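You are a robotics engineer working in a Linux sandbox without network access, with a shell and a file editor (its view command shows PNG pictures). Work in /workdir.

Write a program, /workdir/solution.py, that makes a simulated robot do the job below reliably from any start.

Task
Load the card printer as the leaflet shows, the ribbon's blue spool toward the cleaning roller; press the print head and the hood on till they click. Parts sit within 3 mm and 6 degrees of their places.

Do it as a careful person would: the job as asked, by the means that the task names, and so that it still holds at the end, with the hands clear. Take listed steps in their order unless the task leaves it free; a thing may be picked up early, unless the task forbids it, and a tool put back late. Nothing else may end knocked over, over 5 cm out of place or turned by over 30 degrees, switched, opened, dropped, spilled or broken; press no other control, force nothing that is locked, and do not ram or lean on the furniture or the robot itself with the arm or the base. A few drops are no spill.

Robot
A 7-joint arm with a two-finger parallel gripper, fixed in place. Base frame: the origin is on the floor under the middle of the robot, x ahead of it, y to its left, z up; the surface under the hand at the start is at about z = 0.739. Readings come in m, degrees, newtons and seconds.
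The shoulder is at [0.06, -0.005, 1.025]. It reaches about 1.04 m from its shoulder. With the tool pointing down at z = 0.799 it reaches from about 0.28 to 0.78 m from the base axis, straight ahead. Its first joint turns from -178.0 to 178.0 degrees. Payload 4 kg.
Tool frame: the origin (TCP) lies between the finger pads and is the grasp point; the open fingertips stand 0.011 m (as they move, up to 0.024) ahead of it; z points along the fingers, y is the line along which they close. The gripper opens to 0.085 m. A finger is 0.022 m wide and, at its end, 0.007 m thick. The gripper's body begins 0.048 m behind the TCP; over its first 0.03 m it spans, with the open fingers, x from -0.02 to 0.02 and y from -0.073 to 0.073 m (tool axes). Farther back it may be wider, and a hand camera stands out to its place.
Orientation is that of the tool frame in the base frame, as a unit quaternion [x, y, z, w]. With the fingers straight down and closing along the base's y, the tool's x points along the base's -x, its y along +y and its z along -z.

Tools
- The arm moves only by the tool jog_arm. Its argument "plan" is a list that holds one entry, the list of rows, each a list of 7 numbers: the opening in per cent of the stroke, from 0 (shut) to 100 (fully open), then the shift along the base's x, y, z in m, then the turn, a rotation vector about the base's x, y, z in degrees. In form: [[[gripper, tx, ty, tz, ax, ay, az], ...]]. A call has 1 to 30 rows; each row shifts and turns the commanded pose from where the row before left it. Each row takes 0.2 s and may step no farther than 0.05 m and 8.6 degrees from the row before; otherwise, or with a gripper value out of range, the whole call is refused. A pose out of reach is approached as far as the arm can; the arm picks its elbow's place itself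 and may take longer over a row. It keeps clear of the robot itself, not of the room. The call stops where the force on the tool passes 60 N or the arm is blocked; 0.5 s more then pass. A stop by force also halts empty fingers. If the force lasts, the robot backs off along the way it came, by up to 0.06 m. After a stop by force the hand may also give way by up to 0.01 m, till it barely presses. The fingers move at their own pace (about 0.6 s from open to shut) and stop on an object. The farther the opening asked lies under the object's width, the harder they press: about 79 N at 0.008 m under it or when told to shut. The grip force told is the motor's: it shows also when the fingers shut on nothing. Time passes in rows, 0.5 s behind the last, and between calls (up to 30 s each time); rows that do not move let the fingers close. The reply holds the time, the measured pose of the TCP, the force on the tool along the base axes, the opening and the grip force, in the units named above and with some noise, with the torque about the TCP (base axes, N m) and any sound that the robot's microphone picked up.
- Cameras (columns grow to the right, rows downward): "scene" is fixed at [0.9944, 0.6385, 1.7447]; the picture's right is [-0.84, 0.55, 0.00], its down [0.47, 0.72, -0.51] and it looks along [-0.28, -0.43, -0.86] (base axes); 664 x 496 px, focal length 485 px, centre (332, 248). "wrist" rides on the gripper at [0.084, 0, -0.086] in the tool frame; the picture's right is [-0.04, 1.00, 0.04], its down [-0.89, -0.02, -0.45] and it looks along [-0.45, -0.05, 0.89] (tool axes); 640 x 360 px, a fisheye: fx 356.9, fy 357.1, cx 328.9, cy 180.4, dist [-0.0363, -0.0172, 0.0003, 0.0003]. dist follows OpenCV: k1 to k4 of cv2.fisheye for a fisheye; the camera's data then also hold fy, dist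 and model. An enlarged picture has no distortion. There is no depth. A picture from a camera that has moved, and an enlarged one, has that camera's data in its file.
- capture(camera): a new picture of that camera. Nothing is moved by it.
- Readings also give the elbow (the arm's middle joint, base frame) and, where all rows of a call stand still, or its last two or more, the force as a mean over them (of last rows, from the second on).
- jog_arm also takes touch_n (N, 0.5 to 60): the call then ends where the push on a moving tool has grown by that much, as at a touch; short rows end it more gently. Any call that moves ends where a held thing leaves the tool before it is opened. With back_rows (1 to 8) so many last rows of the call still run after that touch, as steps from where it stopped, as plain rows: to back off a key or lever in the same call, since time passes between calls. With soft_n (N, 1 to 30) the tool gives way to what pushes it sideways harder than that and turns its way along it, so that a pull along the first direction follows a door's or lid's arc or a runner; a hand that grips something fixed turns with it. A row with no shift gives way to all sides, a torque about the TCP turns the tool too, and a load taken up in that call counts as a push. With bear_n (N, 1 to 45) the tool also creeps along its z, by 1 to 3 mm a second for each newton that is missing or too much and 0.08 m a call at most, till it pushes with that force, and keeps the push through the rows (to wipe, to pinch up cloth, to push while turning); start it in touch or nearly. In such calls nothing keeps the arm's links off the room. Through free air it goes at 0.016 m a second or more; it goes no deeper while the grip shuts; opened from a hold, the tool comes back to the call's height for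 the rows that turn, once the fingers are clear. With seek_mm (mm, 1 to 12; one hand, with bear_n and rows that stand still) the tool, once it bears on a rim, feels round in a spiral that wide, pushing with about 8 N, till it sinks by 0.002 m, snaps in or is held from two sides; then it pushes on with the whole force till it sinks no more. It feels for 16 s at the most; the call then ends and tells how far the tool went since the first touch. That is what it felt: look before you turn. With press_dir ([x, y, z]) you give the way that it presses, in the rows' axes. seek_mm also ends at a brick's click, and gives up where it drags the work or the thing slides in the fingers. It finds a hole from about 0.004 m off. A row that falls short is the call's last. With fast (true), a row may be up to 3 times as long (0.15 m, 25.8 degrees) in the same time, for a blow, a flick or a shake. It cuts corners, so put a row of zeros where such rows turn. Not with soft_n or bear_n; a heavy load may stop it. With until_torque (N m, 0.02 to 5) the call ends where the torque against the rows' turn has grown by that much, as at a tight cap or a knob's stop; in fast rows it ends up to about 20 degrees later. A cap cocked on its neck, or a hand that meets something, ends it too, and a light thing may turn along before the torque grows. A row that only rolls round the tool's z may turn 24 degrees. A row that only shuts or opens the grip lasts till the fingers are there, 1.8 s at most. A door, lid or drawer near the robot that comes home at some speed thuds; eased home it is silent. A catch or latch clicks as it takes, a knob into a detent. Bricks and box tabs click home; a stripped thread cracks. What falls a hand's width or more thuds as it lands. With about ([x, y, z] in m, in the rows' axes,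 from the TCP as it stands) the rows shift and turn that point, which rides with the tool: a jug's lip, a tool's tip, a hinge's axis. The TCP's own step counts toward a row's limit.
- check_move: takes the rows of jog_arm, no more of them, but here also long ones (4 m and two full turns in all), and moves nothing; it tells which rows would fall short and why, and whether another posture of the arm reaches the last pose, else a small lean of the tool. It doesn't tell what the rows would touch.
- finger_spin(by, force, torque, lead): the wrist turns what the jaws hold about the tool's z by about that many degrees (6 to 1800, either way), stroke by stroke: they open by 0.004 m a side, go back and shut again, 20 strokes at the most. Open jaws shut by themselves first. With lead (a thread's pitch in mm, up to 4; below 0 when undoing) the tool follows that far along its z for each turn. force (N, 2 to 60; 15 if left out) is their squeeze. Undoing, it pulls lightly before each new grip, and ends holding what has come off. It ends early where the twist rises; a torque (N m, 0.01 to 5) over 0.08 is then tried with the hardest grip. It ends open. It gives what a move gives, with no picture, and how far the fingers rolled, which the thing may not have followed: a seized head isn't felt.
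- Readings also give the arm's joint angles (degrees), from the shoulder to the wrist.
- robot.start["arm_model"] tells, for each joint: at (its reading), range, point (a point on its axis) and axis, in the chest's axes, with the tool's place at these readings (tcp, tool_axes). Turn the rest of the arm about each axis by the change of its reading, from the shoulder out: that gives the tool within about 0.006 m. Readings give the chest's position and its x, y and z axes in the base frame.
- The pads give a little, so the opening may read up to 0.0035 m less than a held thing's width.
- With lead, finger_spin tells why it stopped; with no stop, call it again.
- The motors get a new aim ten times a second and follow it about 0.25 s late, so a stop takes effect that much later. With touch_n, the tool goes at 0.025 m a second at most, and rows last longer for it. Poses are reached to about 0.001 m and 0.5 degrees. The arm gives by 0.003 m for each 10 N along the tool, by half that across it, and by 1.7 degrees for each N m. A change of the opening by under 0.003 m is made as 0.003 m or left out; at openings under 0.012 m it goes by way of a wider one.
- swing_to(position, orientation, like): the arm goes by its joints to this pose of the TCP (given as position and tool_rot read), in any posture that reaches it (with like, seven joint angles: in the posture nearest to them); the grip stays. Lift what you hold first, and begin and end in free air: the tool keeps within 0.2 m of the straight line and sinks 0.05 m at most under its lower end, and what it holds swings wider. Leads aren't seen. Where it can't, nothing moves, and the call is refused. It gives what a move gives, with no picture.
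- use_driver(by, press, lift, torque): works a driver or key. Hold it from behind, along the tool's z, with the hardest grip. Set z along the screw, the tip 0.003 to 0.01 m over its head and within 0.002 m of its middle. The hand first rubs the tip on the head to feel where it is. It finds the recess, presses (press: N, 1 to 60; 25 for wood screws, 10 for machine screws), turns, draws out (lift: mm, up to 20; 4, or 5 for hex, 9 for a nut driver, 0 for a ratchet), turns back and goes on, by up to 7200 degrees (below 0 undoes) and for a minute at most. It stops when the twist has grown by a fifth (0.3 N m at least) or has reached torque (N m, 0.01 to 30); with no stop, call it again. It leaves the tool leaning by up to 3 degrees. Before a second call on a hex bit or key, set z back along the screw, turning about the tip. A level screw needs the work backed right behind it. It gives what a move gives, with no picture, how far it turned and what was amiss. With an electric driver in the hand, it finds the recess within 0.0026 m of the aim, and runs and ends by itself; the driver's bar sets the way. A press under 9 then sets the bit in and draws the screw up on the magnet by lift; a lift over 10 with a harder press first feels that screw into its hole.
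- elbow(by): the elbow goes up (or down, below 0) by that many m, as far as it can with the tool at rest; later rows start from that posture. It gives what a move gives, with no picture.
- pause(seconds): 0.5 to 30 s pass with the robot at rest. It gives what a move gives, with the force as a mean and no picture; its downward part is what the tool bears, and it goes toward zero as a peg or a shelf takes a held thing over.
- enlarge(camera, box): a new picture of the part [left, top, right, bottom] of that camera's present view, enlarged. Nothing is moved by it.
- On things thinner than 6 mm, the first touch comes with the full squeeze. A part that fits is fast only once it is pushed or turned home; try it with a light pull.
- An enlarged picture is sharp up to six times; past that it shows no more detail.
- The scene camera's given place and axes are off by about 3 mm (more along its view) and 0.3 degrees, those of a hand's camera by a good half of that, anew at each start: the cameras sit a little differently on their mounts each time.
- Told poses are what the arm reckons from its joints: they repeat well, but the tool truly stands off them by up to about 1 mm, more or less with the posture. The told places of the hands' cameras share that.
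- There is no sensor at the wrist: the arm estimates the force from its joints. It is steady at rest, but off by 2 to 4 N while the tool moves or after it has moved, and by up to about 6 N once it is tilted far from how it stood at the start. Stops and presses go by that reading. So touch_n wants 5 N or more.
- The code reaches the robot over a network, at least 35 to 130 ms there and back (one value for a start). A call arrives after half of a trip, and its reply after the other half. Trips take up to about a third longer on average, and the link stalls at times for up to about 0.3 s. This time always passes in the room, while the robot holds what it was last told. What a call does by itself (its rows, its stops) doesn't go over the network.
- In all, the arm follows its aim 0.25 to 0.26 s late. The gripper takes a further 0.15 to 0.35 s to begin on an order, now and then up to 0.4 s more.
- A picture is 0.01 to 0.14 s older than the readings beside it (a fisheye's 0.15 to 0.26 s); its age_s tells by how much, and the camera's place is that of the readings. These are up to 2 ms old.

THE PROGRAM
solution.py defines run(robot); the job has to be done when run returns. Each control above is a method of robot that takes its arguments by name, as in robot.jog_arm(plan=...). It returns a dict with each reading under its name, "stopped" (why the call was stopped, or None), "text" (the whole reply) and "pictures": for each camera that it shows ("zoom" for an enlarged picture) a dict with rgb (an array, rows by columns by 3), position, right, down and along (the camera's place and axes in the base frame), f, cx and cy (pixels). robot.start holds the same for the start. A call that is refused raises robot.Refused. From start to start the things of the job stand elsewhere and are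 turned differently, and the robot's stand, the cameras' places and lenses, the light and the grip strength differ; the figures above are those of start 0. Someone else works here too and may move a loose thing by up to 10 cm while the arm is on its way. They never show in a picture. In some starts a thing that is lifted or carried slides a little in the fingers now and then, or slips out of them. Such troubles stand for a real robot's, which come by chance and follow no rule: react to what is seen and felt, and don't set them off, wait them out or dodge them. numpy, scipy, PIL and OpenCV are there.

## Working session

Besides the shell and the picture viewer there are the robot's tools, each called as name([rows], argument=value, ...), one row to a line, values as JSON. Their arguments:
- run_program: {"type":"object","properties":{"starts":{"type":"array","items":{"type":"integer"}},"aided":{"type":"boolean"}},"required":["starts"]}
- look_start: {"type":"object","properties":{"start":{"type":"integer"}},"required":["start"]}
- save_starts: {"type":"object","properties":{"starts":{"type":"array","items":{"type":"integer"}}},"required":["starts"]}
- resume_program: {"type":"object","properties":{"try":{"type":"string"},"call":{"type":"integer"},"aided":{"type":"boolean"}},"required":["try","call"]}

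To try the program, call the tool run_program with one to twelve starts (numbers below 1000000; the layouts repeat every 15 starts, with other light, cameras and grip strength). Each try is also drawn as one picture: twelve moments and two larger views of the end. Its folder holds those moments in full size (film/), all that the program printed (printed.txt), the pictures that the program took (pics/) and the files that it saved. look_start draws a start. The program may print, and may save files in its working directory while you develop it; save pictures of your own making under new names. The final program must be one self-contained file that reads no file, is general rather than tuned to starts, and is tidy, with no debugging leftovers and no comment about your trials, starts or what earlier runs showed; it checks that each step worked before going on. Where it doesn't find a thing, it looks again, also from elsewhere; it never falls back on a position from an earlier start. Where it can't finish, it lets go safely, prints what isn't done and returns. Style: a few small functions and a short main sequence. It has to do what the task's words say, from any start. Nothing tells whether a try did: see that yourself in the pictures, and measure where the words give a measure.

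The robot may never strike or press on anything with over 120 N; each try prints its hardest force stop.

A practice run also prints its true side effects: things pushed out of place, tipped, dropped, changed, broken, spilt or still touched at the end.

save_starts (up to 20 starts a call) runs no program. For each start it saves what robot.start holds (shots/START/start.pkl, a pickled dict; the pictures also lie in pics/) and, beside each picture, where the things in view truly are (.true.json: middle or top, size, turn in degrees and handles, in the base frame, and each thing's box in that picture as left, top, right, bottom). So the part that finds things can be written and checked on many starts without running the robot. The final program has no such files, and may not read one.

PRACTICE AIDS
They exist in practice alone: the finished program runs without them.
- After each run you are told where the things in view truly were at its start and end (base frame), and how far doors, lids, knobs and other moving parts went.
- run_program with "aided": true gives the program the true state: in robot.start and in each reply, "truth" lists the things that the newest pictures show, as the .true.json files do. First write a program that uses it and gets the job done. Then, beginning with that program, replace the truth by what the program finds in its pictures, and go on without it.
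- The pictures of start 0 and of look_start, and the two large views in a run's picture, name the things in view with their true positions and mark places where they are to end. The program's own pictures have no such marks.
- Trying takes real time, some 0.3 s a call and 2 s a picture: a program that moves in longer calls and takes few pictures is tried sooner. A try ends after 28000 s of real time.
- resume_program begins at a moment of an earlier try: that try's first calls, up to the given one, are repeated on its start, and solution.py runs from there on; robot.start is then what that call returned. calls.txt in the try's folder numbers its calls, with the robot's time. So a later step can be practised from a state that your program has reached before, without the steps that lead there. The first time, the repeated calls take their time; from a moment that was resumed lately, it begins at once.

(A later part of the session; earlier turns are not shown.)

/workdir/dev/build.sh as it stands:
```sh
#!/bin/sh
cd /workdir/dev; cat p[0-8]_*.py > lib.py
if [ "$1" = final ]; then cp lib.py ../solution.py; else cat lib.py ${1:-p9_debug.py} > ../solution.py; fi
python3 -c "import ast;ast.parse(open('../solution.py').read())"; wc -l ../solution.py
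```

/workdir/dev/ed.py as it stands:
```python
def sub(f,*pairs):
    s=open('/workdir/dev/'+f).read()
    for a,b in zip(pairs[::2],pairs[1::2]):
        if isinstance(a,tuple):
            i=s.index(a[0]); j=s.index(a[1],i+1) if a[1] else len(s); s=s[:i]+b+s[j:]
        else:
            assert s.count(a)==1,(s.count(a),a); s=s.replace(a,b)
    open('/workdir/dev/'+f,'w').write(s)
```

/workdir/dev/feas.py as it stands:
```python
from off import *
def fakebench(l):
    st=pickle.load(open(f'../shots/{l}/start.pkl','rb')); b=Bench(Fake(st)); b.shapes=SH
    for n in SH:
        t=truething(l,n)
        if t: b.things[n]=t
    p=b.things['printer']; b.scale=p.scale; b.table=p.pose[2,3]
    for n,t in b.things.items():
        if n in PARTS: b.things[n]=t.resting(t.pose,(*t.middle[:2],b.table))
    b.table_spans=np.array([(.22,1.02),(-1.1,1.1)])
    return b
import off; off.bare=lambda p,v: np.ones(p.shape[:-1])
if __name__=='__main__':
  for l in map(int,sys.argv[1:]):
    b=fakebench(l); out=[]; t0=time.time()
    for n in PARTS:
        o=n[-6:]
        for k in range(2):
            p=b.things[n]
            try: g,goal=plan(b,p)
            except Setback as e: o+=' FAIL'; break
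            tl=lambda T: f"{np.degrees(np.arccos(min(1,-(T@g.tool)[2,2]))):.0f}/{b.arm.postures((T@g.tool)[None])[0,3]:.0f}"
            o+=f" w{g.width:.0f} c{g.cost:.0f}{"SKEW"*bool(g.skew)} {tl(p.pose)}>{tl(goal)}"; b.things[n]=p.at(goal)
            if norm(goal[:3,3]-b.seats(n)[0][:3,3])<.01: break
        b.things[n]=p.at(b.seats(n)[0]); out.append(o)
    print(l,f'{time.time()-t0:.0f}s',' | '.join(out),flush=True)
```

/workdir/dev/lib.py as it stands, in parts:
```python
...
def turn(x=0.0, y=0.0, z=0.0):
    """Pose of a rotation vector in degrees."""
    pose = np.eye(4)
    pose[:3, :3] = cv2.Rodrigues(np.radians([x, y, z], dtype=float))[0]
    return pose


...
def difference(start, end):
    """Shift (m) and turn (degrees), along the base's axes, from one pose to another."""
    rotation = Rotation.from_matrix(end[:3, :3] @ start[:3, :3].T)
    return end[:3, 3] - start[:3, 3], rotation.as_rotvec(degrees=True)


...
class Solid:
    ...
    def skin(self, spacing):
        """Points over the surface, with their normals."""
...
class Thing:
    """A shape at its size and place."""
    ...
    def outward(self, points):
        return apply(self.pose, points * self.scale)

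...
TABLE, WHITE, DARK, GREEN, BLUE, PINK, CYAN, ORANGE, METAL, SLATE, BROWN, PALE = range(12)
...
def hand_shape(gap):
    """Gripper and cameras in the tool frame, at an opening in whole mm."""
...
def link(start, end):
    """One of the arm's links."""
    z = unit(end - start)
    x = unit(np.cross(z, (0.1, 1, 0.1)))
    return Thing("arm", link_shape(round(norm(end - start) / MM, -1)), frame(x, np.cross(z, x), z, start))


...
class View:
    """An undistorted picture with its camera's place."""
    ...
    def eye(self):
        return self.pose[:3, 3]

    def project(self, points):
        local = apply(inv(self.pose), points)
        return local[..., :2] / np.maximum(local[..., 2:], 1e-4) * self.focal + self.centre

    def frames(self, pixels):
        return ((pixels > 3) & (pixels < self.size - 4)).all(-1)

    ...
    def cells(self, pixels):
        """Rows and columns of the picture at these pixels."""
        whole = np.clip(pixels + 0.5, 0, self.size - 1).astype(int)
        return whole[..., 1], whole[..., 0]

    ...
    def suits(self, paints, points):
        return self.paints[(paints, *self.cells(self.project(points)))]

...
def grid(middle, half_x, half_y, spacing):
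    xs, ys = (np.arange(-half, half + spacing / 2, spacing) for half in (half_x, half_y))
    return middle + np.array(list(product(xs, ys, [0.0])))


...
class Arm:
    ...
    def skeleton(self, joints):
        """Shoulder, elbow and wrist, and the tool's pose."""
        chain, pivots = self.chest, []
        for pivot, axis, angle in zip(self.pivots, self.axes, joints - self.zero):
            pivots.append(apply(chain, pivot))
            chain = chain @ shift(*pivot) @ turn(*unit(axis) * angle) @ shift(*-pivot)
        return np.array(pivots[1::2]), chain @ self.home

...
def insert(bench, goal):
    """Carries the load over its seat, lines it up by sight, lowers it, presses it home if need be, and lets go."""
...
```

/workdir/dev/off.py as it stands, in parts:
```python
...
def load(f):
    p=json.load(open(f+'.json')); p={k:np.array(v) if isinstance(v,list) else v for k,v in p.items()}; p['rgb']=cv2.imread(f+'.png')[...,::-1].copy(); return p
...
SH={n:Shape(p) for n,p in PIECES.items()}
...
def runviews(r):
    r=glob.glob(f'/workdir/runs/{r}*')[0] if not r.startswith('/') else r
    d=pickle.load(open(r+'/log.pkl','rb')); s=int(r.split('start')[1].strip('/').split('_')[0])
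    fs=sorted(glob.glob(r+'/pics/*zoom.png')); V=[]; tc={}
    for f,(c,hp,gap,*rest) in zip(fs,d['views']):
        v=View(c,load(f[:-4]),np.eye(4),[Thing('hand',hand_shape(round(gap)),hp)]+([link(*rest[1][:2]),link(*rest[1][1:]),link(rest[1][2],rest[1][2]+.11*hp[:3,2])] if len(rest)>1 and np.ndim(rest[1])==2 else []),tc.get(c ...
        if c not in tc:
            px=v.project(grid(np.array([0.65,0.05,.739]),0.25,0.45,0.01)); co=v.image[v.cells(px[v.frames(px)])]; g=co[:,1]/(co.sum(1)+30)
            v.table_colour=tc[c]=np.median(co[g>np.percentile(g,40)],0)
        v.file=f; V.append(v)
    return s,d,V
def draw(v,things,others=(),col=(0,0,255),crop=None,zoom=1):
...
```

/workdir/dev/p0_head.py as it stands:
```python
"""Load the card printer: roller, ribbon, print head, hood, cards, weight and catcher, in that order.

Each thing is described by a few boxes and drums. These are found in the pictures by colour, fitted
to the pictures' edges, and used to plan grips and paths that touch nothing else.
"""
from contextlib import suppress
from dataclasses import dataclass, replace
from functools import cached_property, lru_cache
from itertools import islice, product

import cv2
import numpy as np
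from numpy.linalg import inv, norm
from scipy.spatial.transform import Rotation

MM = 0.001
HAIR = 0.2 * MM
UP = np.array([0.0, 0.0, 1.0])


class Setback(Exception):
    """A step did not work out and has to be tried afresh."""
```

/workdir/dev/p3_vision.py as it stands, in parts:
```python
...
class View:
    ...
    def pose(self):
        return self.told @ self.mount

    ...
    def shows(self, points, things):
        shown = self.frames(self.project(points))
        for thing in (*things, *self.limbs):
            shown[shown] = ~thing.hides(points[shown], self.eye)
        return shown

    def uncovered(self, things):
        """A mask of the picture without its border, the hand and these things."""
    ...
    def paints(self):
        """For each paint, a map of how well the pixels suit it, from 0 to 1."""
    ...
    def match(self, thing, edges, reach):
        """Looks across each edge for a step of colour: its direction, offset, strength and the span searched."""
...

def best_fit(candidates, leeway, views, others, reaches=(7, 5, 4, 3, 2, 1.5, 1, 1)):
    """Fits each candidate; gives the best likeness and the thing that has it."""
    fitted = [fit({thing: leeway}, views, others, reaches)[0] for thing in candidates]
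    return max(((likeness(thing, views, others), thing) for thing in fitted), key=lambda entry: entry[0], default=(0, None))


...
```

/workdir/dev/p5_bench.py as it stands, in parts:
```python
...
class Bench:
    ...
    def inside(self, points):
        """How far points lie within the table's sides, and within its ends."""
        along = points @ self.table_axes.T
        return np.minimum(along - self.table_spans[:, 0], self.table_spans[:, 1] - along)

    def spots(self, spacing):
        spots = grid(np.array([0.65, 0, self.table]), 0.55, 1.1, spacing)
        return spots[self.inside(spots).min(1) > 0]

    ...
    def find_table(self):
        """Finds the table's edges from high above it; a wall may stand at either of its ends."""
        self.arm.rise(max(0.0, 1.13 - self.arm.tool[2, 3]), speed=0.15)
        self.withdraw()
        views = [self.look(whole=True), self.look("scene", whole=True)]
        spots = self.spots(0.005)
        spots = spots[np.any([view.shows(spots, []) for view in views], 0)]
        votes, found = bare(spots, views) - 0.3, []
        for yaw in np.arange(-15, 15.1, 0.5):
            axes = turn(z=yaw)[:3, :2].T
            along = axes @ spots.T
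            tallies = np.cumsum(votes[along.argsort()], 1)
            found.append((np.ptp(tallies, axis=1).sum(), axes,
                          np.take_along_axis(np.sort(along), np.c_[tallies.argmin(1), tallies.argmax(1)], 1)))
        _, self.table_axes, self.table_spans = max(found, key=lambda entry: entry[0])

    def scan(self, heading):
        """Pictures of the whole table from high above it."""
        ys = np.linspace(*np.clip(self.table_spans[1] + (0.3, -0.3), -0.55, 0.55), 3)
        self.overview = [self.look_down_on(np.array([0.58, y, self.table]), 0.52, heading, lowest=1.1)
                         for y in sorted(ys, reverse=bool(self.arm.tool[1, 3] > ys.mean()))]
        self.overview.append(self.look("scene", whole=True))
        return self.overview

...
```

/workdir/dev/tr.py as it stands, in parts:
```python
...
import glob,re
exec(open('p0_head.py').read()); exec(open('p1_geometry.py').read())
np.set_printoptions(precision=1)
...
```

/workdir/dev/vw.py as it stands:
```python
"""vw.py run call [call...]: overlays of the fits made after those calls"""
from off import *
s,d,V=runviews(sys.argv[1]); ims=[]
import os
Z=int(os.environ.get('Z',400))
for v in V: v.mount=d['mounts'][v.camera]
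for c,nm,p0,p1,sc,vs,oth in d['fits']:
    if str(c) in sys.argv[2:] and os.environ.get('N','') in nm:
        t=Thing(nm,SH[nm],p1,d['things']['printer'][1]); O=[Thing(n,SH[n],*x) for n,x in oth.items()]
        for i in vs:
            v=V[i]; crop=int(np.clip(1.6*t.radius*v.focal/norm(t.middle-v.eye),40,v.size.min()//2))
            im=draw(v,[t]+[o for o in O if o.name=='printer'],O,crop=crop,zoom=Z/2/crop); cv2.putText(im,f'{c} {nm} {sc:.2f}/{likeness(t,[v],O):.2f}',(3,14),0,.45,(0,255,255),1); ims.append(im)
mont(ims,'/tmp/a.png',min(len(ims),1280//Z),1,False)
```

```bash
cd /workdir/dev; python3 tr.py 017_start0 | head -12; echo; python3 tr.py 017_start16 | cut -c1-170; echo; python3 tr.py 017_start21 | tail -16| cut -c1-150
```

```text
   38 PLAN cleaning roller w12 c13 tilt 0>0 goal [0.7 0.08 0.8 ]
   69 PLAN ribbon cassette w34 c18 tilt 40>40 goal [0.67 0.16 0.79]
   fit ribbon cassette [26] 0.31 [-0.6 0.5 -0.0] [0.0 -0.0 0.1]
   fit ribbon cassette [27] 0.21 [0.2 -0.2 -0.0] [0.0 -0.0 -0.1]
   83 PLAN ribbon cassette w34 c18 tilt 40>40 goal [0.67 0.16 0.79]
   fit ribbon cassette [30] 0.33 [-0.5 0.4 -0.0] [0.0 -0.0 0.1]
   fit ribbon cassette [31] 0.22 [0.2 0.2 -0.0] [0.0 -0.0 -0.0]
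   97 PLAN ribbon cassette w34 c18 tilt 40>40 goal [0.67 0.16 0.79]
   fit ribbon cassette [34] 0.34 [-0.1 0.4 -0.0] [0.0 -0.0 0.1]
   fit ribbon cassette [35] 0.23 [0.0 0.1 -0.0] [-0.0 -0.0 -0.0]
   111 PLAN ribbon cassette w34 c18 tilt 40>40 goal [0.67 0.16 0.79]
   fit ribbon cassette [38] 0.31 [-0.5 0.3 -0.0] [0.0 -0.0 0.0]

   38 PLAN cleaning roller w11 c13 tilt 10>10 goal [0.71 0.08 0.8 ]
   69 PLAN ribbon cassette w12 c12 tilt 10>10 goal [0.36 0.46 0.74]
84 glide<set_down [-0.1 0.4 -21.8] g0 [363.9 468.1 811.1] F[0.4 0.7 1.6] gap12.1/63 stopped in row 9: the force on the tool changed by as much a
   91 PLAN ribbon cassette w12 c9 tilt 0>0 goal [0.7 0.16 0.79]
   fit ribbon cassette [32] 0.49 [-0.0 0.2 -0.0] [-0.0 0.0 -0.1]
   fit ribbon cassette [33] 0.04 [5.5 -1.6 -0.0] [-0.0 0.0 -0.1]
   fit ribbon cassette [34, 35] 0.03 [6.7 -0.8 -0.0] [-0.0 0.0 -0.1]
   105 PLAN ribbon cassette w12 c9 tilt 0>0 goal [0.7 0.16 0.79]
   fit ribbon cassette [36] 0.49 [-0.4 0.3 -0.0] [-0.0 0.0 -0.0]
   fit ribbon cassette [37] 0.41 [-0.0 0.3 -0.0] [-0.0 0.0 0.1]
   136 PLAN print head w28 c37 tilt 43>45 goal [ 0.5 -0.32 0.74]
140 swing<travel<pick  [607.7 -369.2 885.3] F[-1.4 -1.1 -2.0] gap50.0/0 the arm was blocked; the commanded pose is now the measured 
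144 glide<let_go [-37.0 -19.1 43.2] g58 [577.9 -378.9 922.5] F[0.2 1.7 -0.3] gap58.0/0 stopped in row 6: the arm was blocked; the commanded pose is
   148 PLAN print head w28 c37 tilt 43>45 goal [ 0.5 -0.32 0.74]
152 swing<travel<pick  [607.3 -385.0 931.3] F[-1.3 -1.7 -0.4] gap50.0/0 the arm was blocked; the commanded pose is now the measured 
   160 PLAN print head w28 c37 tilt 43>45 goal [ 0.5 -0.32 0.74]
164 swing<travel<pick  [607.4 -390.8 907.3] F[0.1 0.2 -0.4] gap50.0/0 the arm was blocked; the commanded pose is now the measured 
168 glide<let_go [-38.3 -16.9 43.0] g58 [595.2 -384.0 927.0] F[-1.8 0.2 -1.7] gap58.0/0 stopped in row 5: the arm was blocked; the commanded pose is
   172 PLAN print head w28 c37 tilt 43>45 goal [ 0.5 -0.32 0.74]
177 swing<travel<pick  [608.3 -378.2 918.4] F[-1.2 -1.3 -0.7] gap50.0/0 the arm was blocked; the commanded pose is now the measured 
182 swing<travel<look_down_on  [570.5 -374.1 954.7] F[-2.6 -0.4 -0.7] gap58.0/0 the arm was blocked; the commanded pose is now the measured 
186 glide<let_go [-36.7 -17.9 44.0] g66 [540.7 -381.5 993.2] F[-0.8 0.1 -2.0] gap66.0/0 stopped in row 8: the arm was blocked; the commanded pose is
   192 PLAN print head w28 c37 tilt 43>45 goal [ 0.5 -0.32 0.74]
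196 swing<travel<pick  [609.7 -395.4 931.1] F[-2.9 -1.2 1.1] gap50.0/0 the arm was blocked; the commanded pose is now the measured 
200 glide<let_go [-38.9 -16.5 42.6] g58 [606.0 -390.3 932.9] F[-1.2 -1.0 -1.3] gap58.0/0 stopped in row 3: the arm was blocked (forearm on something 
   205 PLAN print head w28 c37 tilt 43>45 goal [ 0.5 -0.32 0.74]
209 swing<travel<pick  [607.5 -369.2 876.7] F[-2.1 -1.8 -2.4] gap50.0/0 the arm was blocked (forearm on something outside); the comm
214 swing<travel<withdraw  [574.1 -375.1 917.3] F[-2.7 0.3 -2.0] gap58.0/0 the arm was blocked (forearm on something outside); the comm

197 glide<press [-0.7 0.2 -3.0] g18 [622.7 -124.4 866.4] F[-0.7 0.0 21.0] gap31.0/97  heard: snap
   205 PLAN hood w16 c8 tilt 0>0 goal [ 0.61 -0.09 0.84]
230 glide<press [-0.5 -0.1 -3.0] g4 [609.7 -89.2 899.5] F[-4.1 1.7 16.9] gap16.6/98  heard: snap
   238 PLAN card stack w55 c12 tilt 15>15 goal [0.56 0.05 0.8 ]
   270 PLAN card weight w23 c25 tilt 10>10 goal [0.56 0.05 0.83]
   304 PLAN card catcher w61 c8 tilt 0>0 goal [ 0.66 -0.24 0.76]
   fit card catcher [97, 98] 0.40 [-2.6 6.2 1.4] [5.8 1.8 0.9]
326 glide<lower [-0.1 0.4 -18.5] g57 [664.5 -240.6 803.3] F[-0.9 1.3 2.3] gap61.6/37 stopped in row 7: the force on the tool changed by as much a
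   fit card catcher [99, 100] 0.36 [0.3 2.1 0.3] [2.1 -1.3 -0.2]
336 glide<lower [0.4 0.3 -17.3] g57 [666.1 -242.6 803.0] F[-1.2 -0.7 2.3] gap61.6/38 stopped in row 7: the force on the tool changed by as much a
   fit card catcher [101, 102] 0.44 [-1.1 2.2 1.3] [5.4 0.1 -0.8]
350 glide<lower [0.2 -0.1 -18.5] g57 [665.4 -240.4 806.8] F[1.6 -0.1 2.4] gap61.6/38 stopped in row 6: the force on the tool changed by as much a
357 swing<travel<set_down   REFUSED it found no way there; nothing moved
   372 PLAN card catcher w61 c8 tilt 0>0 goal [ 0.66 -0.24 0.76]
   fit card catcher [108] 0.42 [0.2 -0.2 -0.0] [-0.0 -0.0 -0.3]
   fit card catcher [112, 113] 0.50 [-0.9 1.5 0.5] [1.5 0.5 -0.1]
```

View /workdir/runs/017_start16/film.png

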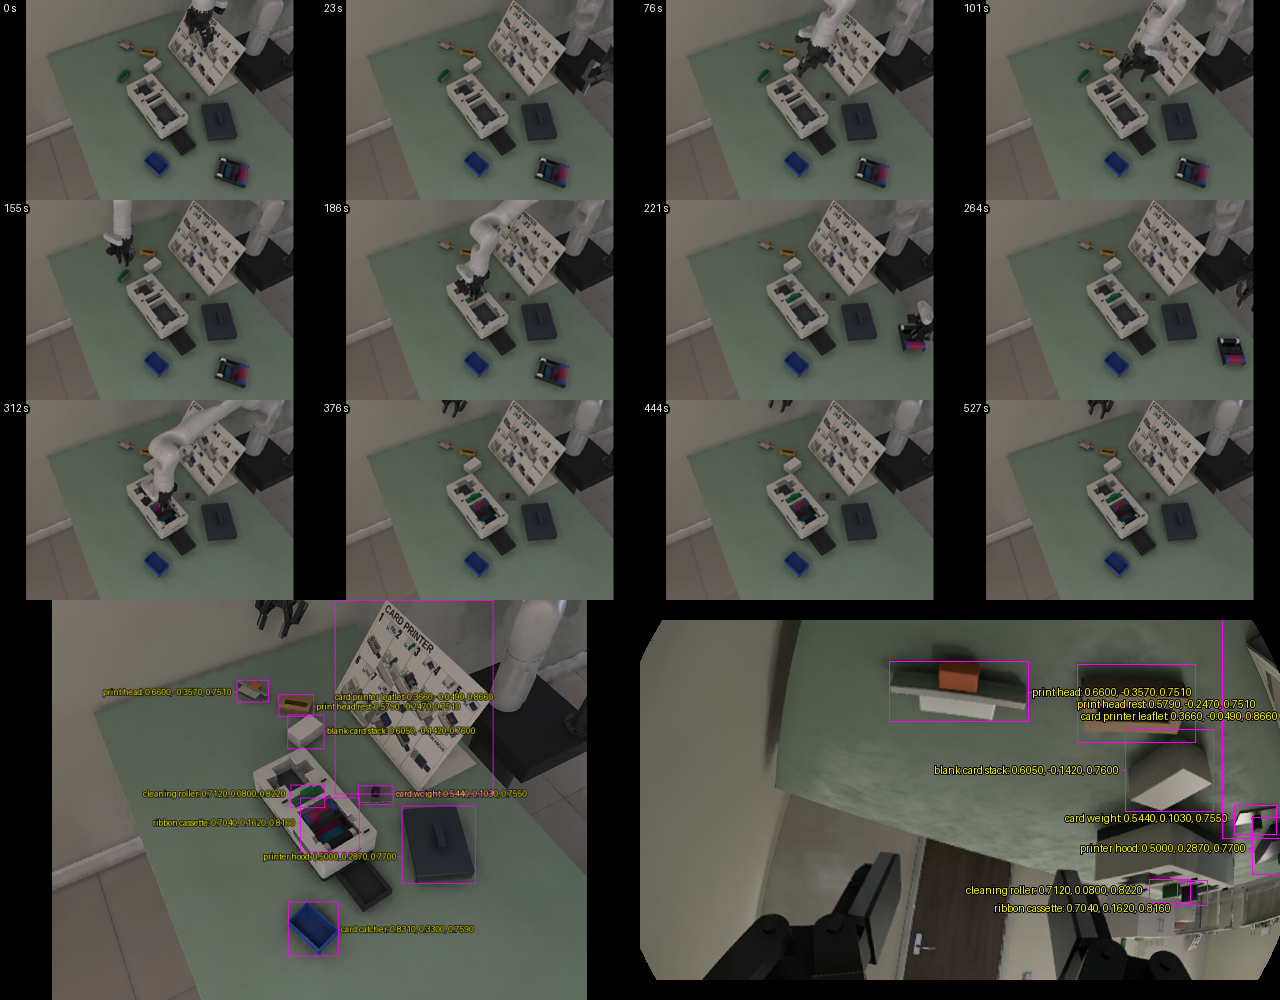

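```bash
cd /workdir/dev; cat > /tmp/w.py <<'E'
import sys; sys.path.insert(0,'/workdir/dev')
from feas import *
s,d,V=runviews('017_start16'); b=fakebench(16); b.table_axes=d['axes']; b.table_spans=d['spans']; print(d['axes'],d['spans'])
for i,(n,k,rep,st) in enumerate(d['calls'],1):
    if rep.get('stopped') and i>130:
        j=np.array(rep['joint angles']); sk,tool=b.arm.skeleton(j); print(i,j.round(0),sk[1].round(3),sk[2].round(3),b.inside(sk)[:,1].round(3), 'like' in k and np.round(k['like']))
ims=[]
for v in V[:2]:
    v.mount=d['mounts'][v.camera]; im=draw(v,[])
    for a in np.linspace(*d['spans'][0],60):
        for e in d['spans'][1]:
            p=a*d['axes'][0]+e*d['axes'][1]+UP*b.table; cv2.circle(im,tuple(v.project(p).round().astype(int).tolist()),1,(0,0,255),-1)
    ims.append(cv2.resize(im,(640,round(im.shape[0]*640/im.shape[1]))))
h=max(i.shape[0] for i in ims); cv2.imwrite('/tmp/c.png',np.hstack([np.pad(i,((0,h-i.shape[0]),(0,0),(0,0))) for i in ims]))
E
python3 /tmp/w.py; python3 tr.py 017_start16 136 141; python3 vw.py 017_start0 $(seq 70 80); cp /tmp/a.png /tmp/b.png; python3 vw.py 017_start21 $(seq 315 349)
```

```text
[[ 0.9703  0.2419  0.    ]
 [-0.2419  0.9703  0.    ]] [[ 0.3264  1.1048]
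 [-0.6702  1.0419]]
140 [-54.  52.  -2.  73. -51.  58. 111.] [ 0.249 -0.27   1.286] [ 0.416 -0.467  1.107] [0.654 0.348 0.116] [-54.  55.   0.  70. -51.  60. 111.]
144 [-57.  48.  -2.  74. -49.  63. 110.] [ 0.226 -0.264  1.308] [ 0.387 -0.479  1.145] [0.654 0.36  0.112] False
152 [-54.  47.  -0.  73. -52.  59. -68.] [ 0.239 -0.252  1.31 ] [ 0.406 -0.466  1.152] [0.654 0.368 0.119] [-54.  55.   0.  70. -51.  60. -69.]
164 [-55.  51.  -3.  70. -49.  59. 110.] [ 0.242 -0.27   1.292] [ 0.412 -0.479  1.129] [0.654 0.35  0.106] [-54.  55.   0.  70. -51.  60. 111.]
168 [-56.  48.  -3.  72. -49.  62. 110.] [ 0.23  -0.265  1.304] [ 0.399 -0.479  1.147] [0.654 0.357 0.109] False
177 [-53.  48.   1.  73. -53.  60. -68.] [ 0.247 -0.254  1.303] [ 0.41  -0.467  1.14 ] [0.654 0.364 0.118] [-54.  55.   0.  70. -51.  60. -69.]
182 [-54.  43.   2.  75. -50.  65. -68.] [ 0.224 -0.238  1.33 ] [ 0.381 -0.466  1.181] [0.654 0.385 0.125] [-17.  54.   0.  45.  25.  80. -80.]
186 [-57.  40.   3.  73. -48.  71. -70.] [ 0.204 -0.232  1.345] [ 0.352 -0.479  1.218] [0.654 0.396 0.121] False
196 [-54.  49.  -0.  70. -52.  61. -69.] [ 0.241 -0.26   1.301] [ 0.408 -0.479  1.15 ] [0.654 0.359 0.106] [-54.  55.   0.  70. -51.  60. -69.]
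200 [-54.  48.  -0.  71. -52.  62. -69.] [ 0.239 -0.259  1.304] [ 0.406 -0.478  1.152] [0.654 0.361 0.109] False
209 [-53.  52.  -0.  73. -52.  59. -68.] [ 0.256 -0.268  1.283] [ 0.418 -0.467  1.102] [0.654 0.348 0.116] [-54.  55.   0.  70. -51.  60. -69.]
214 [-55.  48.   1.  73. -49.  65. -68.] [ 0.234 -0.26   1.306] [ 0.39  -0.479  1.143] [0.654 0.361 0.111] [-23.  25.   0.  54.  -6.  85.  22.]
   fit print head [45, 46] 0.70 [0.1 -0.3 -0.0] [0.0 -0.0 -0.1]
   136 PLAN print head w28 c37 tilt 43>45 goal [ 0.5 -0.32 0.74]
137 settle<set_jaws [0.0 0.0 0.0] g50 [625.9 -342.7 944.9] F[-3.4 0.6 0.5] gap50.0/0 
138 swing<travel<pick  [625.9 -341.4 995.6] F[-0.8 1.8 0.6] gap50.0/0 
139 swing<travel<pick  [607.5 -400.9 1110.7] F[-3.2 0.1 -1.7] gap50.0/0 
140 swing<travel<pick  [607.7 -369.2 885.3] F[-1.4 -1.1 -2.0] gap50.0/0 the arm was blocked; the commanded pose is now the measured 
141 settle<recover [0.0 0.0 0.0] g50 [607.7 -369.2 885.4] F[-1.5 -1.4 -1.5] gap50.0/0 
```

View /tmp/c.png

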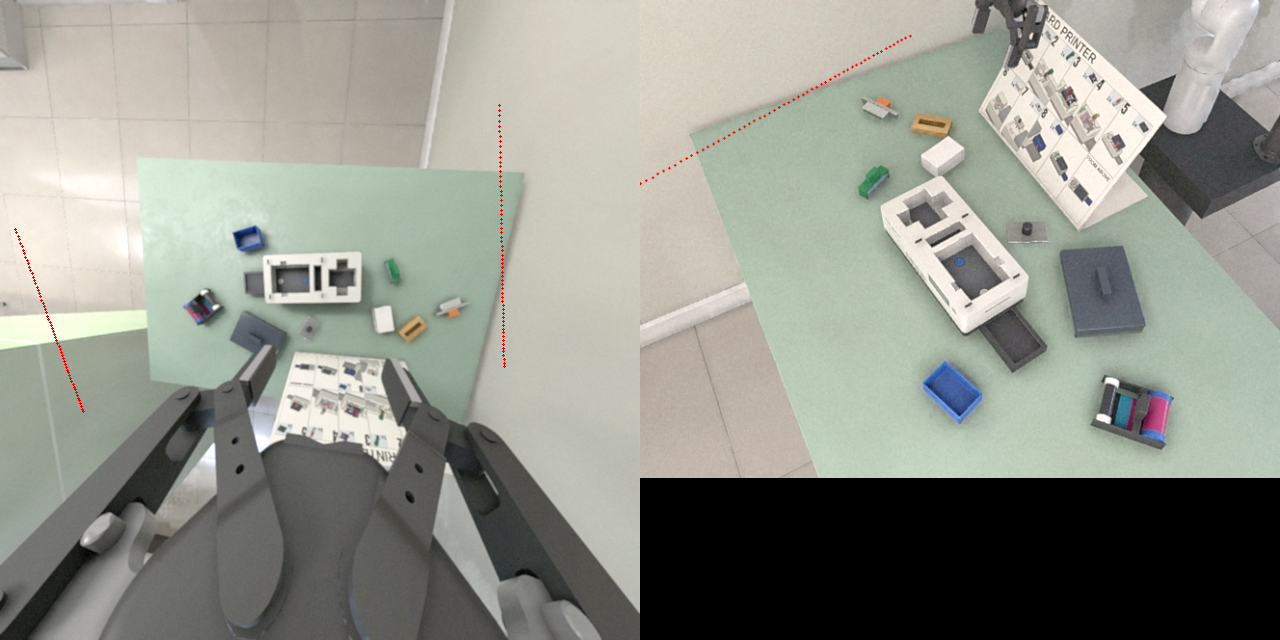

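View /tmp/b.png

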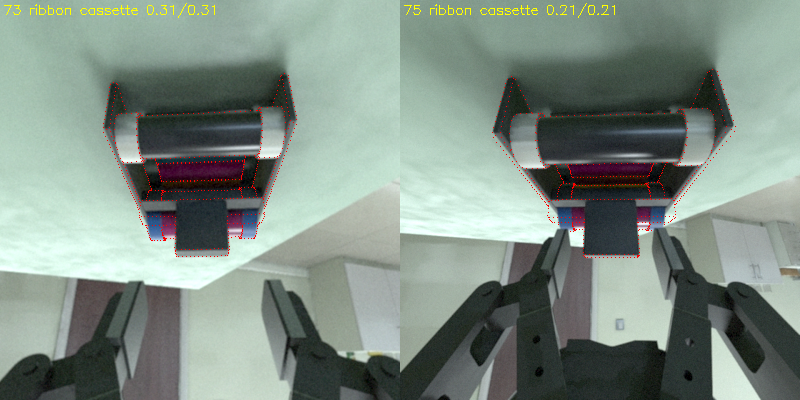

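View /tmp/a.png

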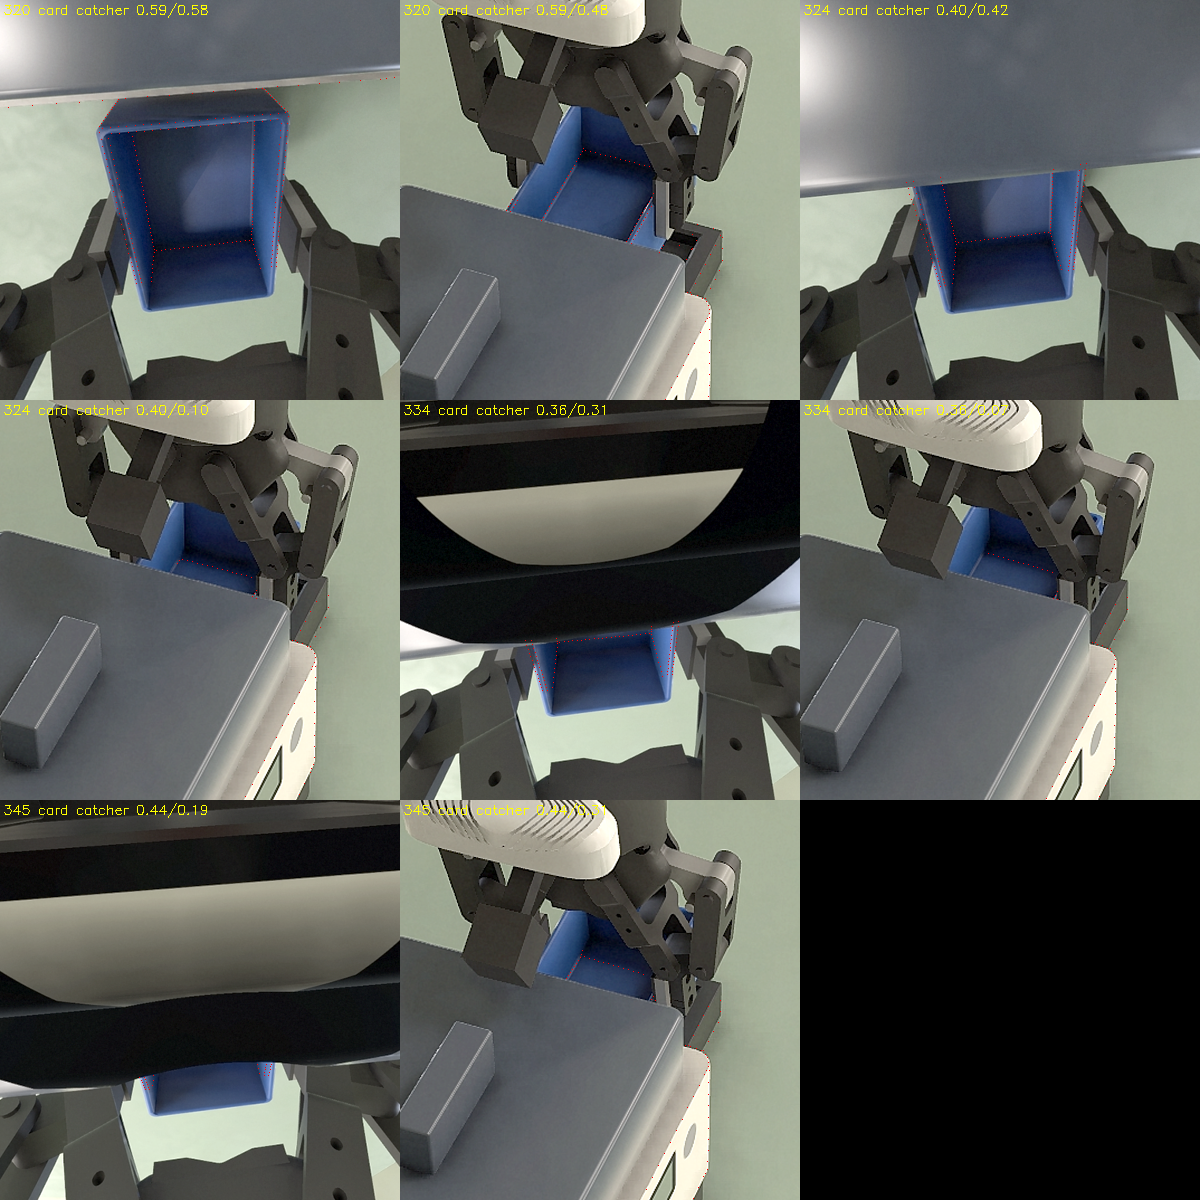

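```bash
cd /workdir/dev; ls ../runs | tr '\n' ' '; cat > tab.py <<'E'
from off import *
RUNS=[r for r in sorted(glob.glob('/workdir/runs/*')) if int(r.split('/')[-1][:3])>=int(sys.argv[1])]
def two(r):
    d=pickle.load(open(r+'/log.pkl','rb')); fs=sorted(glob.glob(r+'/pics/*zoom.png'))[:2]; V=[]
    for f,(c,hp,gap,*rest) in zip(fs,d['views']):
        v=View(c,load(f[:-4]),np.eye(4),[Thing('hand',hand_shape(round(gap)),hp),link(*rest[1][:2]),link(*rest[1][1:]),link(rest[1][2],rest[1][2]+.11*hp[:3,2])],None)
        px=v.project(grid(np.array([0.65,0.05,.739]),0.25,0.45,0.01)); co=v.image[v.cells(px[v.frames(px)])]; g=co[:,1]/(co.sum(1)+30)
        v.table_colour=np.median(co[g>np.percentile(g,40)],0); v.file=f; V.append(v)
    return d,V
if __name__=='__main__':
  ims=[]
  for r in RUNS:
    d,V=two(r); print(r[-12:],np.degrees(np.arctan2(*d['axes'][0,1::-1])).round(1),d['spans'].ravel().round(2),[v.table_colour.round() for v in V],V[0].size)
    G=grid(np.array([.65,0,.739]),.6,1.1,.005).reshape(241,441,3); row=[]
    for v in V:
        px=v.project(G); ok=v.frames(px)[...,None]
        row+=[(np.clip(v.image[v.cells(px)]/v.table_colour.mean()*130,0,255)*ok)[...,::-1].astype(np.uint8),(np.repeat(v.suits(TABLE,G)[...,None],3,-1)*255*ok).astype(np.uint8)]
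    ims.append(cv2.resize(np.hstack(row),None,fx=.6,fy=.6,interpolation=cv2.INTER_AREA))
  cv2.imwrite('/tmp/a.png',np.vstack(ims))
E
python3 tab.py 16
```

```text
002_start1 003_start1 005_start6 006_start8 007_start10 008_start10 008_start12 008_start5 009_start10 010_start10 010_start12 010_start5 011_start12 011_start3 012_start12 012_start3 013_start10 013_start12 013_start3 014_start10 015_start10 016_start10 016_start12 016_start3 017_start0 017_start16 017_start2 017_start20 017_start21 017_start4 /016_start10 -4.0 [ 0.21  1.03 -0.28  0.97] [array([ 82., 105.,  81.], dtype=float32), array([ 89., 116.,  93.], dtype=float32)] [640 640]
/016_start12 1.5 [ 0.2   1.03 -0.74  0.55] [array([72., 76., 65.], dtype=float32), array([79., 83., 70.], dtype=float32)] [640 640]
s/016_start3 0.0 [ 0.23  1.   -0.65  0.6 ] [array([95., 97., 75.], dtype=float32), array([67., 71., 56.], dtype=float32)] [640 640]
s/017_start0 0.0 [ 0.24  1.06 -0.5   1.05] [array([ 82., 104.,  89.], dtype=float32), array([ 90., 108.,  89.], dtype=float32)] [640 640]
/017_start16 14.0 [ 0.33  1.1  -0.67  1.04] [array([65., 76., 66.], dtype=float32), array([75., 84., 73.], dtype=float32)] [640 640]
s/017_start2 -3.0 [ 0.19  1.02 -0.63  0.85] [array([80., 90., 78.], dtype=float32), array([76., 87., 75.], dtype=float32)] [640 640]
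/017_start20 -1.5 [ 0.18  1.01 -0.44  0.8 ] [array([77., 82., 66.], dtype=float32), array([86., 95., 77.], dtype=float32)] [640 640]
/017_start21 -3.0 [ 0.23  1.25 -1.04  0.59] [array([74., 81., 68.], dtype=float32), array([75., 82., 67.], dtype=float32)] [640 640]
s/017_start4 -1.5 [ 0.26  1.01 -0.53  0.7 ] [array([72., 82., 62.], dtype=float32), array([81., 93., 70.], dtype=float32)] [640 640]
```

View /tmp/a.png

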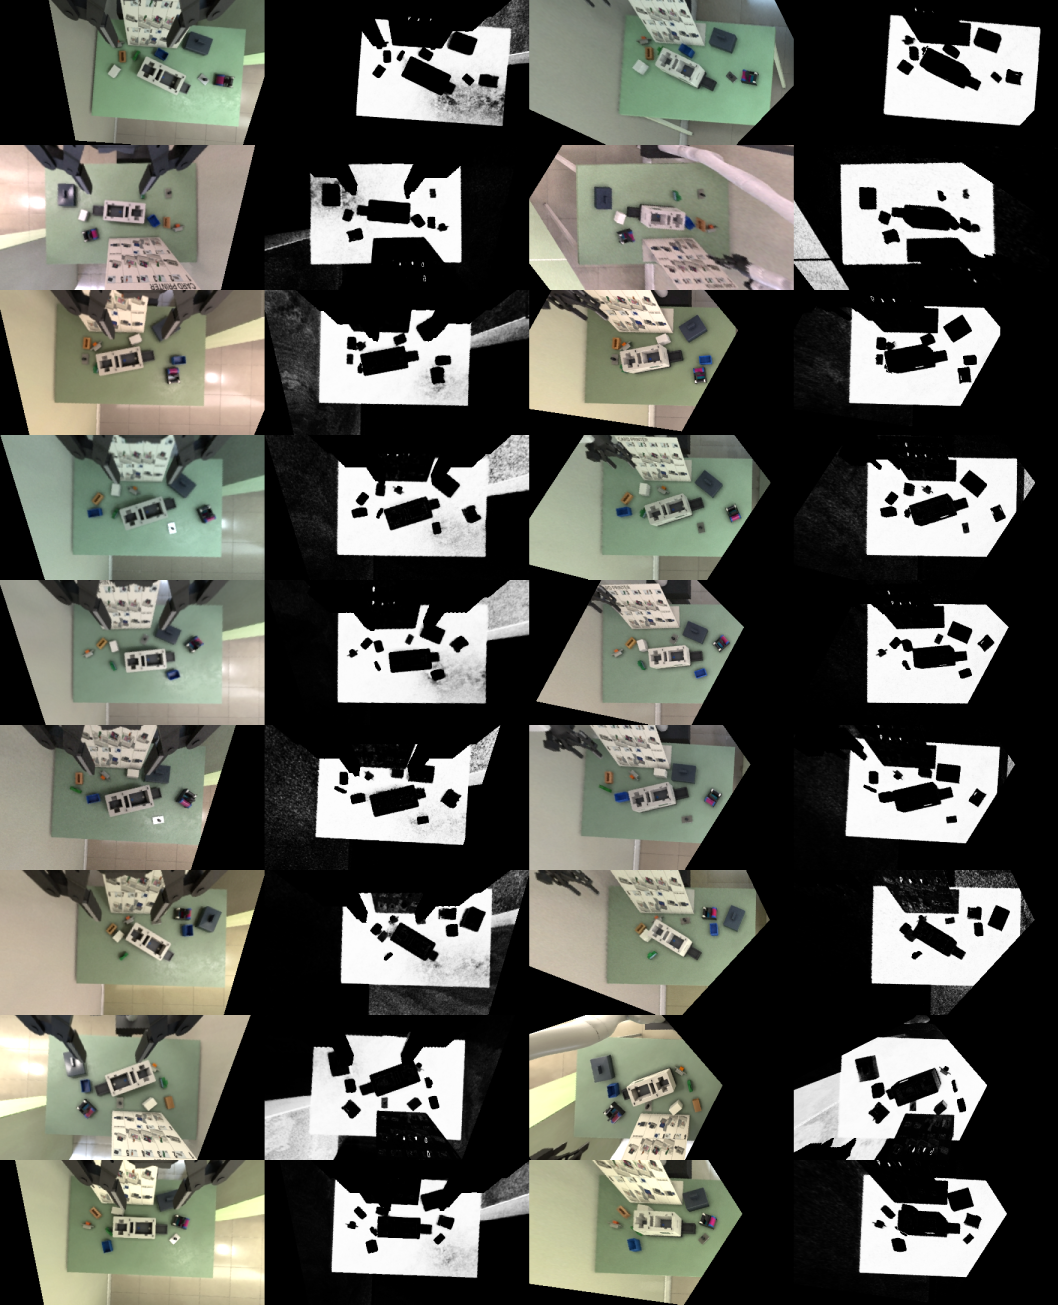

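```bash
cd /workdir/dev; cat > /tmp/e.py <<'E'
import sys; sys.path.insert(0,'/workdir/dev')
from ed import sub
sub('p3_vision.py','def best_fit(','''def table_edges(spots, views):
    """The table's two axes and its span along each: the lines across the spots at which its colour ends most plainly."""
    levels, slopes = np.zeros(len(spots)), np.zeros(spots.shape)
    for view in views:
        around = spots + 4 * MM * np.array([[[1, 0, 0]], [[0, 1, 0]], [[-1, 0, 0]], [[0, -1, 0]]])
        suited = view.suits(TABLE, around) * view.frames(view.project(around)).all(0)
        levels += suited.mean(0)
        slopes[:, :2] += (suited[:2] - suited[2:]).T

    def span(axis):
        along = spots @ axis
        bins = ((along - along.min()) / MM).astype(int)
        step, level = (gaussian_filter1d(np.bincount(bins, weights), 5) for weights in (slopes @ axis, levels))
        plainness = step ** 3 / (level + 10) ** 2
        return np.ptp(plainness), *(along.min() + MM * np.array([plainness.argmax(), plainness.argmin()]))

    axes = [turn(z=yaw)[:3, :2].T for yaw in np.arange(-15, 15.1, 0.5)]
    spans = np.array([[span(axis) for axis in both] for both in axes])
    best = spans[:, :, 0].sum(1).argmax()
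    return axes[best], spans[best, :, 1:]


def best_fit(''')
sub('p0_head.py','from scipy.spatial','from scipy.ndimage import gaussian_filter1d\nfrom scipy.spatial')
sub('p5_bench.py',('        spots = self.spots(0.005)\n','    def scan('),'''        self.table_axes, self.table_spans = table_edges(self.spots(0.005, beyond=np.inf), views)

''','''    def spots(self, spacing):
''','''    def spots(self, spacing, beyond=0.0):
        """A grid over the table, reaching that far beyond its edges."""
''','self.inside(spots).min(1) > 0]','self.inside(spots).min(1) > -beyond]')
E
python3 /tmp/e.py; ./build.sh; cat > tab2.py <<'E'
from tab import *
ims=[]
for r in RUNS:
    try: d,V=two(r)
    except Exception as e: continue
    t=time.time(); ax,sp=table_edges(grid(np.array([.65,0,.739]),.55,1.1,.005),V)
    print(r[-12:],np.degrees(np.arctan2(*ax[0,1::-1])).round(1),sp.ravel().round(3),np.diff(sp).ravel().round(3),round(time.time()-t,1))
E
python3 tab2.py 8
```

```text
1296 ../solution.py
/013_start10 -4.5 [ 0.196  1.032 -0.282  0.975] [0.836 1.257] 0.5
/013_start12 1.0 [ 0.196  1.035 -0.72   0.554] [0.839 1.274] 0.4
s/013_start3 -1.0 [ 0.183  1.005 -0.63   0.616] [0.822 1.246] 0.4
/016_start10 -4.5 [ 0.196  1.032 -0.282  0.975] [0.836 1.257] 0.4
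/016_start12 1.0 [ 0.196  1.035 -0.72   0.554] [0.839 1.274] 0.4
s/016_start3 -1.0 [ 0.183  1.005 -0.63   0.616] [0.822 1.246] 0.4
s/017_start0 -1.0 [ 0.231  1.057 -0.485  0.763] [0.826 1.248] 0.4
/017_start16 -0.5 [ 0.246  1.075 -0.488  0.751] [0.829 1.239] 0.4
s/017_start2 -3.0 [ 0.192  1.017 -0.626  0.624] [0.825 1.25 ] 0.4
/017_start20 -1.5 [ 0.181  1.006 -0.442  0.799] [0.825 1.241] 0.4
/017_start21 -2.5 [ 0.228  1.068 -0.685  0.582] [0.84  1.267] 0.4
s/017_start4 -2.0 [ 0.196  1.009 -0.518  0.708] [0.813 1.226] 0.4
```

```bash
cd /workdir/dev; python3 - <<'E'
from ed import sub
sub('p3_vision.py','view.frames(view.project(around)).all(0)','view.uncovered([])[view.cells(view.project(around))].all(0)')
E
./build.sh; python3 tab2.py 16 | cut -c1-70; cat > lk.py <<'E'
from off import *
def comps(thing, views, others=()):
    edges, colours, nt = [np.zeros(10)], [np.zeros(5)], [np.zeros(5)]
    for view in views:
        outline = view.outline(thing, others)
        if len(outline):
            _, offsets, strengths, span = view.match(thing, outline, MM)
            edges.append(strengths * (abs(offsets) < 0.6 * span))
        points = thing.outward(thing.shape.skin[:800])
        sh = view.shows(points, [thing, *others]); shown=sh & (thing.shape.normals[:800] @ thing.pose[2, :3] > 0.3)
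        colours.append(view.suits(thing.shape.paints[:800][shown], points[shown])); nt.append(view.suits(thing.shape.paints[:800][sh], points[sh]))
    return np.concatenate(edges).mean() , np.concatenate(colours).mean(), np.concatenate(nt).mean()
if __name__=='__main__':
 for r in sorted(glob.glob('/workdir/runs/01[67]*')):
    s,d,V=runviews(r)
    for v in V: v.mount=d['mounts'][v.camera]
    for c,nm,p0,p1,sc,vs,oth in d['fits']:
        if sc<.47 and not(s==0 and c>90):
            t=Thing(nm,SH[nm],p1,d['things']['printer'][1]); O=[Thing(n,SH[n],*x) for n,x in oth.items()]
            print(s,c,nm[-8:],len(vs),round(sc,2),np.round(comps(t,[V[i] for i in vs],O),2),round(norm(difference(p0,p1)[0])*1e3))
E
python3 lk.py
```

```text
1296 ../solution.py
/016_start10 -4.5 [ 0.196  1.032 -0.282  0.975] [0.836 1.257] 0.5
/016_start12 1.0 [ 0.196  1.035 -0.72   0.554] [0.839 1.274] 0.4
s/016_start3 -1.0 [ 0.183  1.005 -0.63   0.616] [0.822 1.246] 0.4
s/017_start0 -1.0 [ 0.231  1.057 -0.484  0.763] [0.826 1.247] 0.4
/017_start16 -0.5 [ 0.246  1.075 -0.488  0.751] [0.829 1.239] 0.4
s/017_start2 -3.0 [ 0.192  1.017 -0.626  0.624] [0.825 1.25 ] 0.5
/017_start20 -1.5 [ 0.181  1.006 -0.442  0.799] [0.825 1.241] 0.4
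/017_start21 -2.5 [ 0.228  1.068 -0.685  0.582] [0.84  1.267] 0.4
s/017_start4 -2.0 [ 0.196  1.009 -0.518  0.708] [0.813 1.226] 0.4
10 166 int head 2 0.46 [0.6  0.76 0.81] 2
10 231 hood 1 0.03 [0.1 0.3 0.3] 11
10 239 hood 2 0.05 [0.14 0.35 0.36] 12
12 105 int head 1 0.46 [0.66 0.7  0.77] 2
12 251  catcher 2 0.44 [0.51 0.86 0.85] 2
12 255  catcher 2 0.45 [0.52 0.86 0.85] 1
3 45 g roller 1 0.41 [0.61 0.68 0.82] 0
3 61 g roller 1 0.44 [0.68 0.65 0.81] 0
3 109 cassette 2 0.06 [0.29 0.22 0.27] 10
3 203 hood 1 0.44 [0.52 0.85 0.85] 1
3 251 rd stack 2 0.08 [0.18 0.44 0.36] 2
3 284 rd stack 1 0.43 [0.55 0.78 0.83] 0
0 73 cassette 1 0.31 [0.53 0.59 0.51] 1
0 75 cassette 1 0.21 [0.47 0.44 0.42] 0
0 87 cassette 1 0.33 [0.54 0.61 0.53] 1
0 89 cassette 1 0.22 [0.48 0.46 0.42] 0
16 97 cassette 1 0.04 [0.21 0.17 0.28] 6
16 105 cassette 2 0.03 [0.25 0.13 0.22] 7
16 111 cassette 1 0.41 [0.51 0.81 0.77] 0
2 76 cassette 1 0.02 [0.12 0.18 0.23] 7
2 84 cassette 2 0 [0.06 0.11 0.15] 0
20 202 rd stack 1 0.4 [0.93 0.43 0.32] 0
20 216 rd stack 2 0.46 [0.67 0.68 0.57] 0
21 129 int head 1 0 [0.   0.01 0.01] 0
21 138 int head 2 0 [0.   0.01 0.01] 0
21 153 int head 2 0.42 [0.74 0.57 0.34] 1
21 179 int head 2 0.4 [0.87 0.46 0.72] 1
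21 183 int head 2 0.41 [0.87 0.47 0.66] 3
21 324  catcher 2 0.4 [0.52 0.76 0.77] 7
21 334  catcher 2 0.36 [0.52 0.69 0.8 ] 2
21 345  catcher 2 0.44 [0.59 0.75 0.82] 3
21 378  catcher 1 0.42 [0.49 0.86 0.89] 0
4 44 g roller 1 0.39 [0.74 0.53 0.63] 1
4 75 cassette 1 0.4 [0.49 0.81 0.73] 0
4 103  catcher 2 0.37 [0.49 0.77 0.88] 1
4 103  catcher 2 0.38 [0.49 0.76 0.88] 0
4 250  catcher 1 0.45 [0.51 0.87 0.9 ] 5
4 252  catcher 1 0.36 [0.41 0.88 0.88] 1
4 261  catcher 2 0.45 [0.53 0.85 0.77] 2
4 265  catcher 2 0.45 [0.54 0.82 0.83] 1
4 271  catcher 2 0.44 [0.52 0.85 0.78] 2
```

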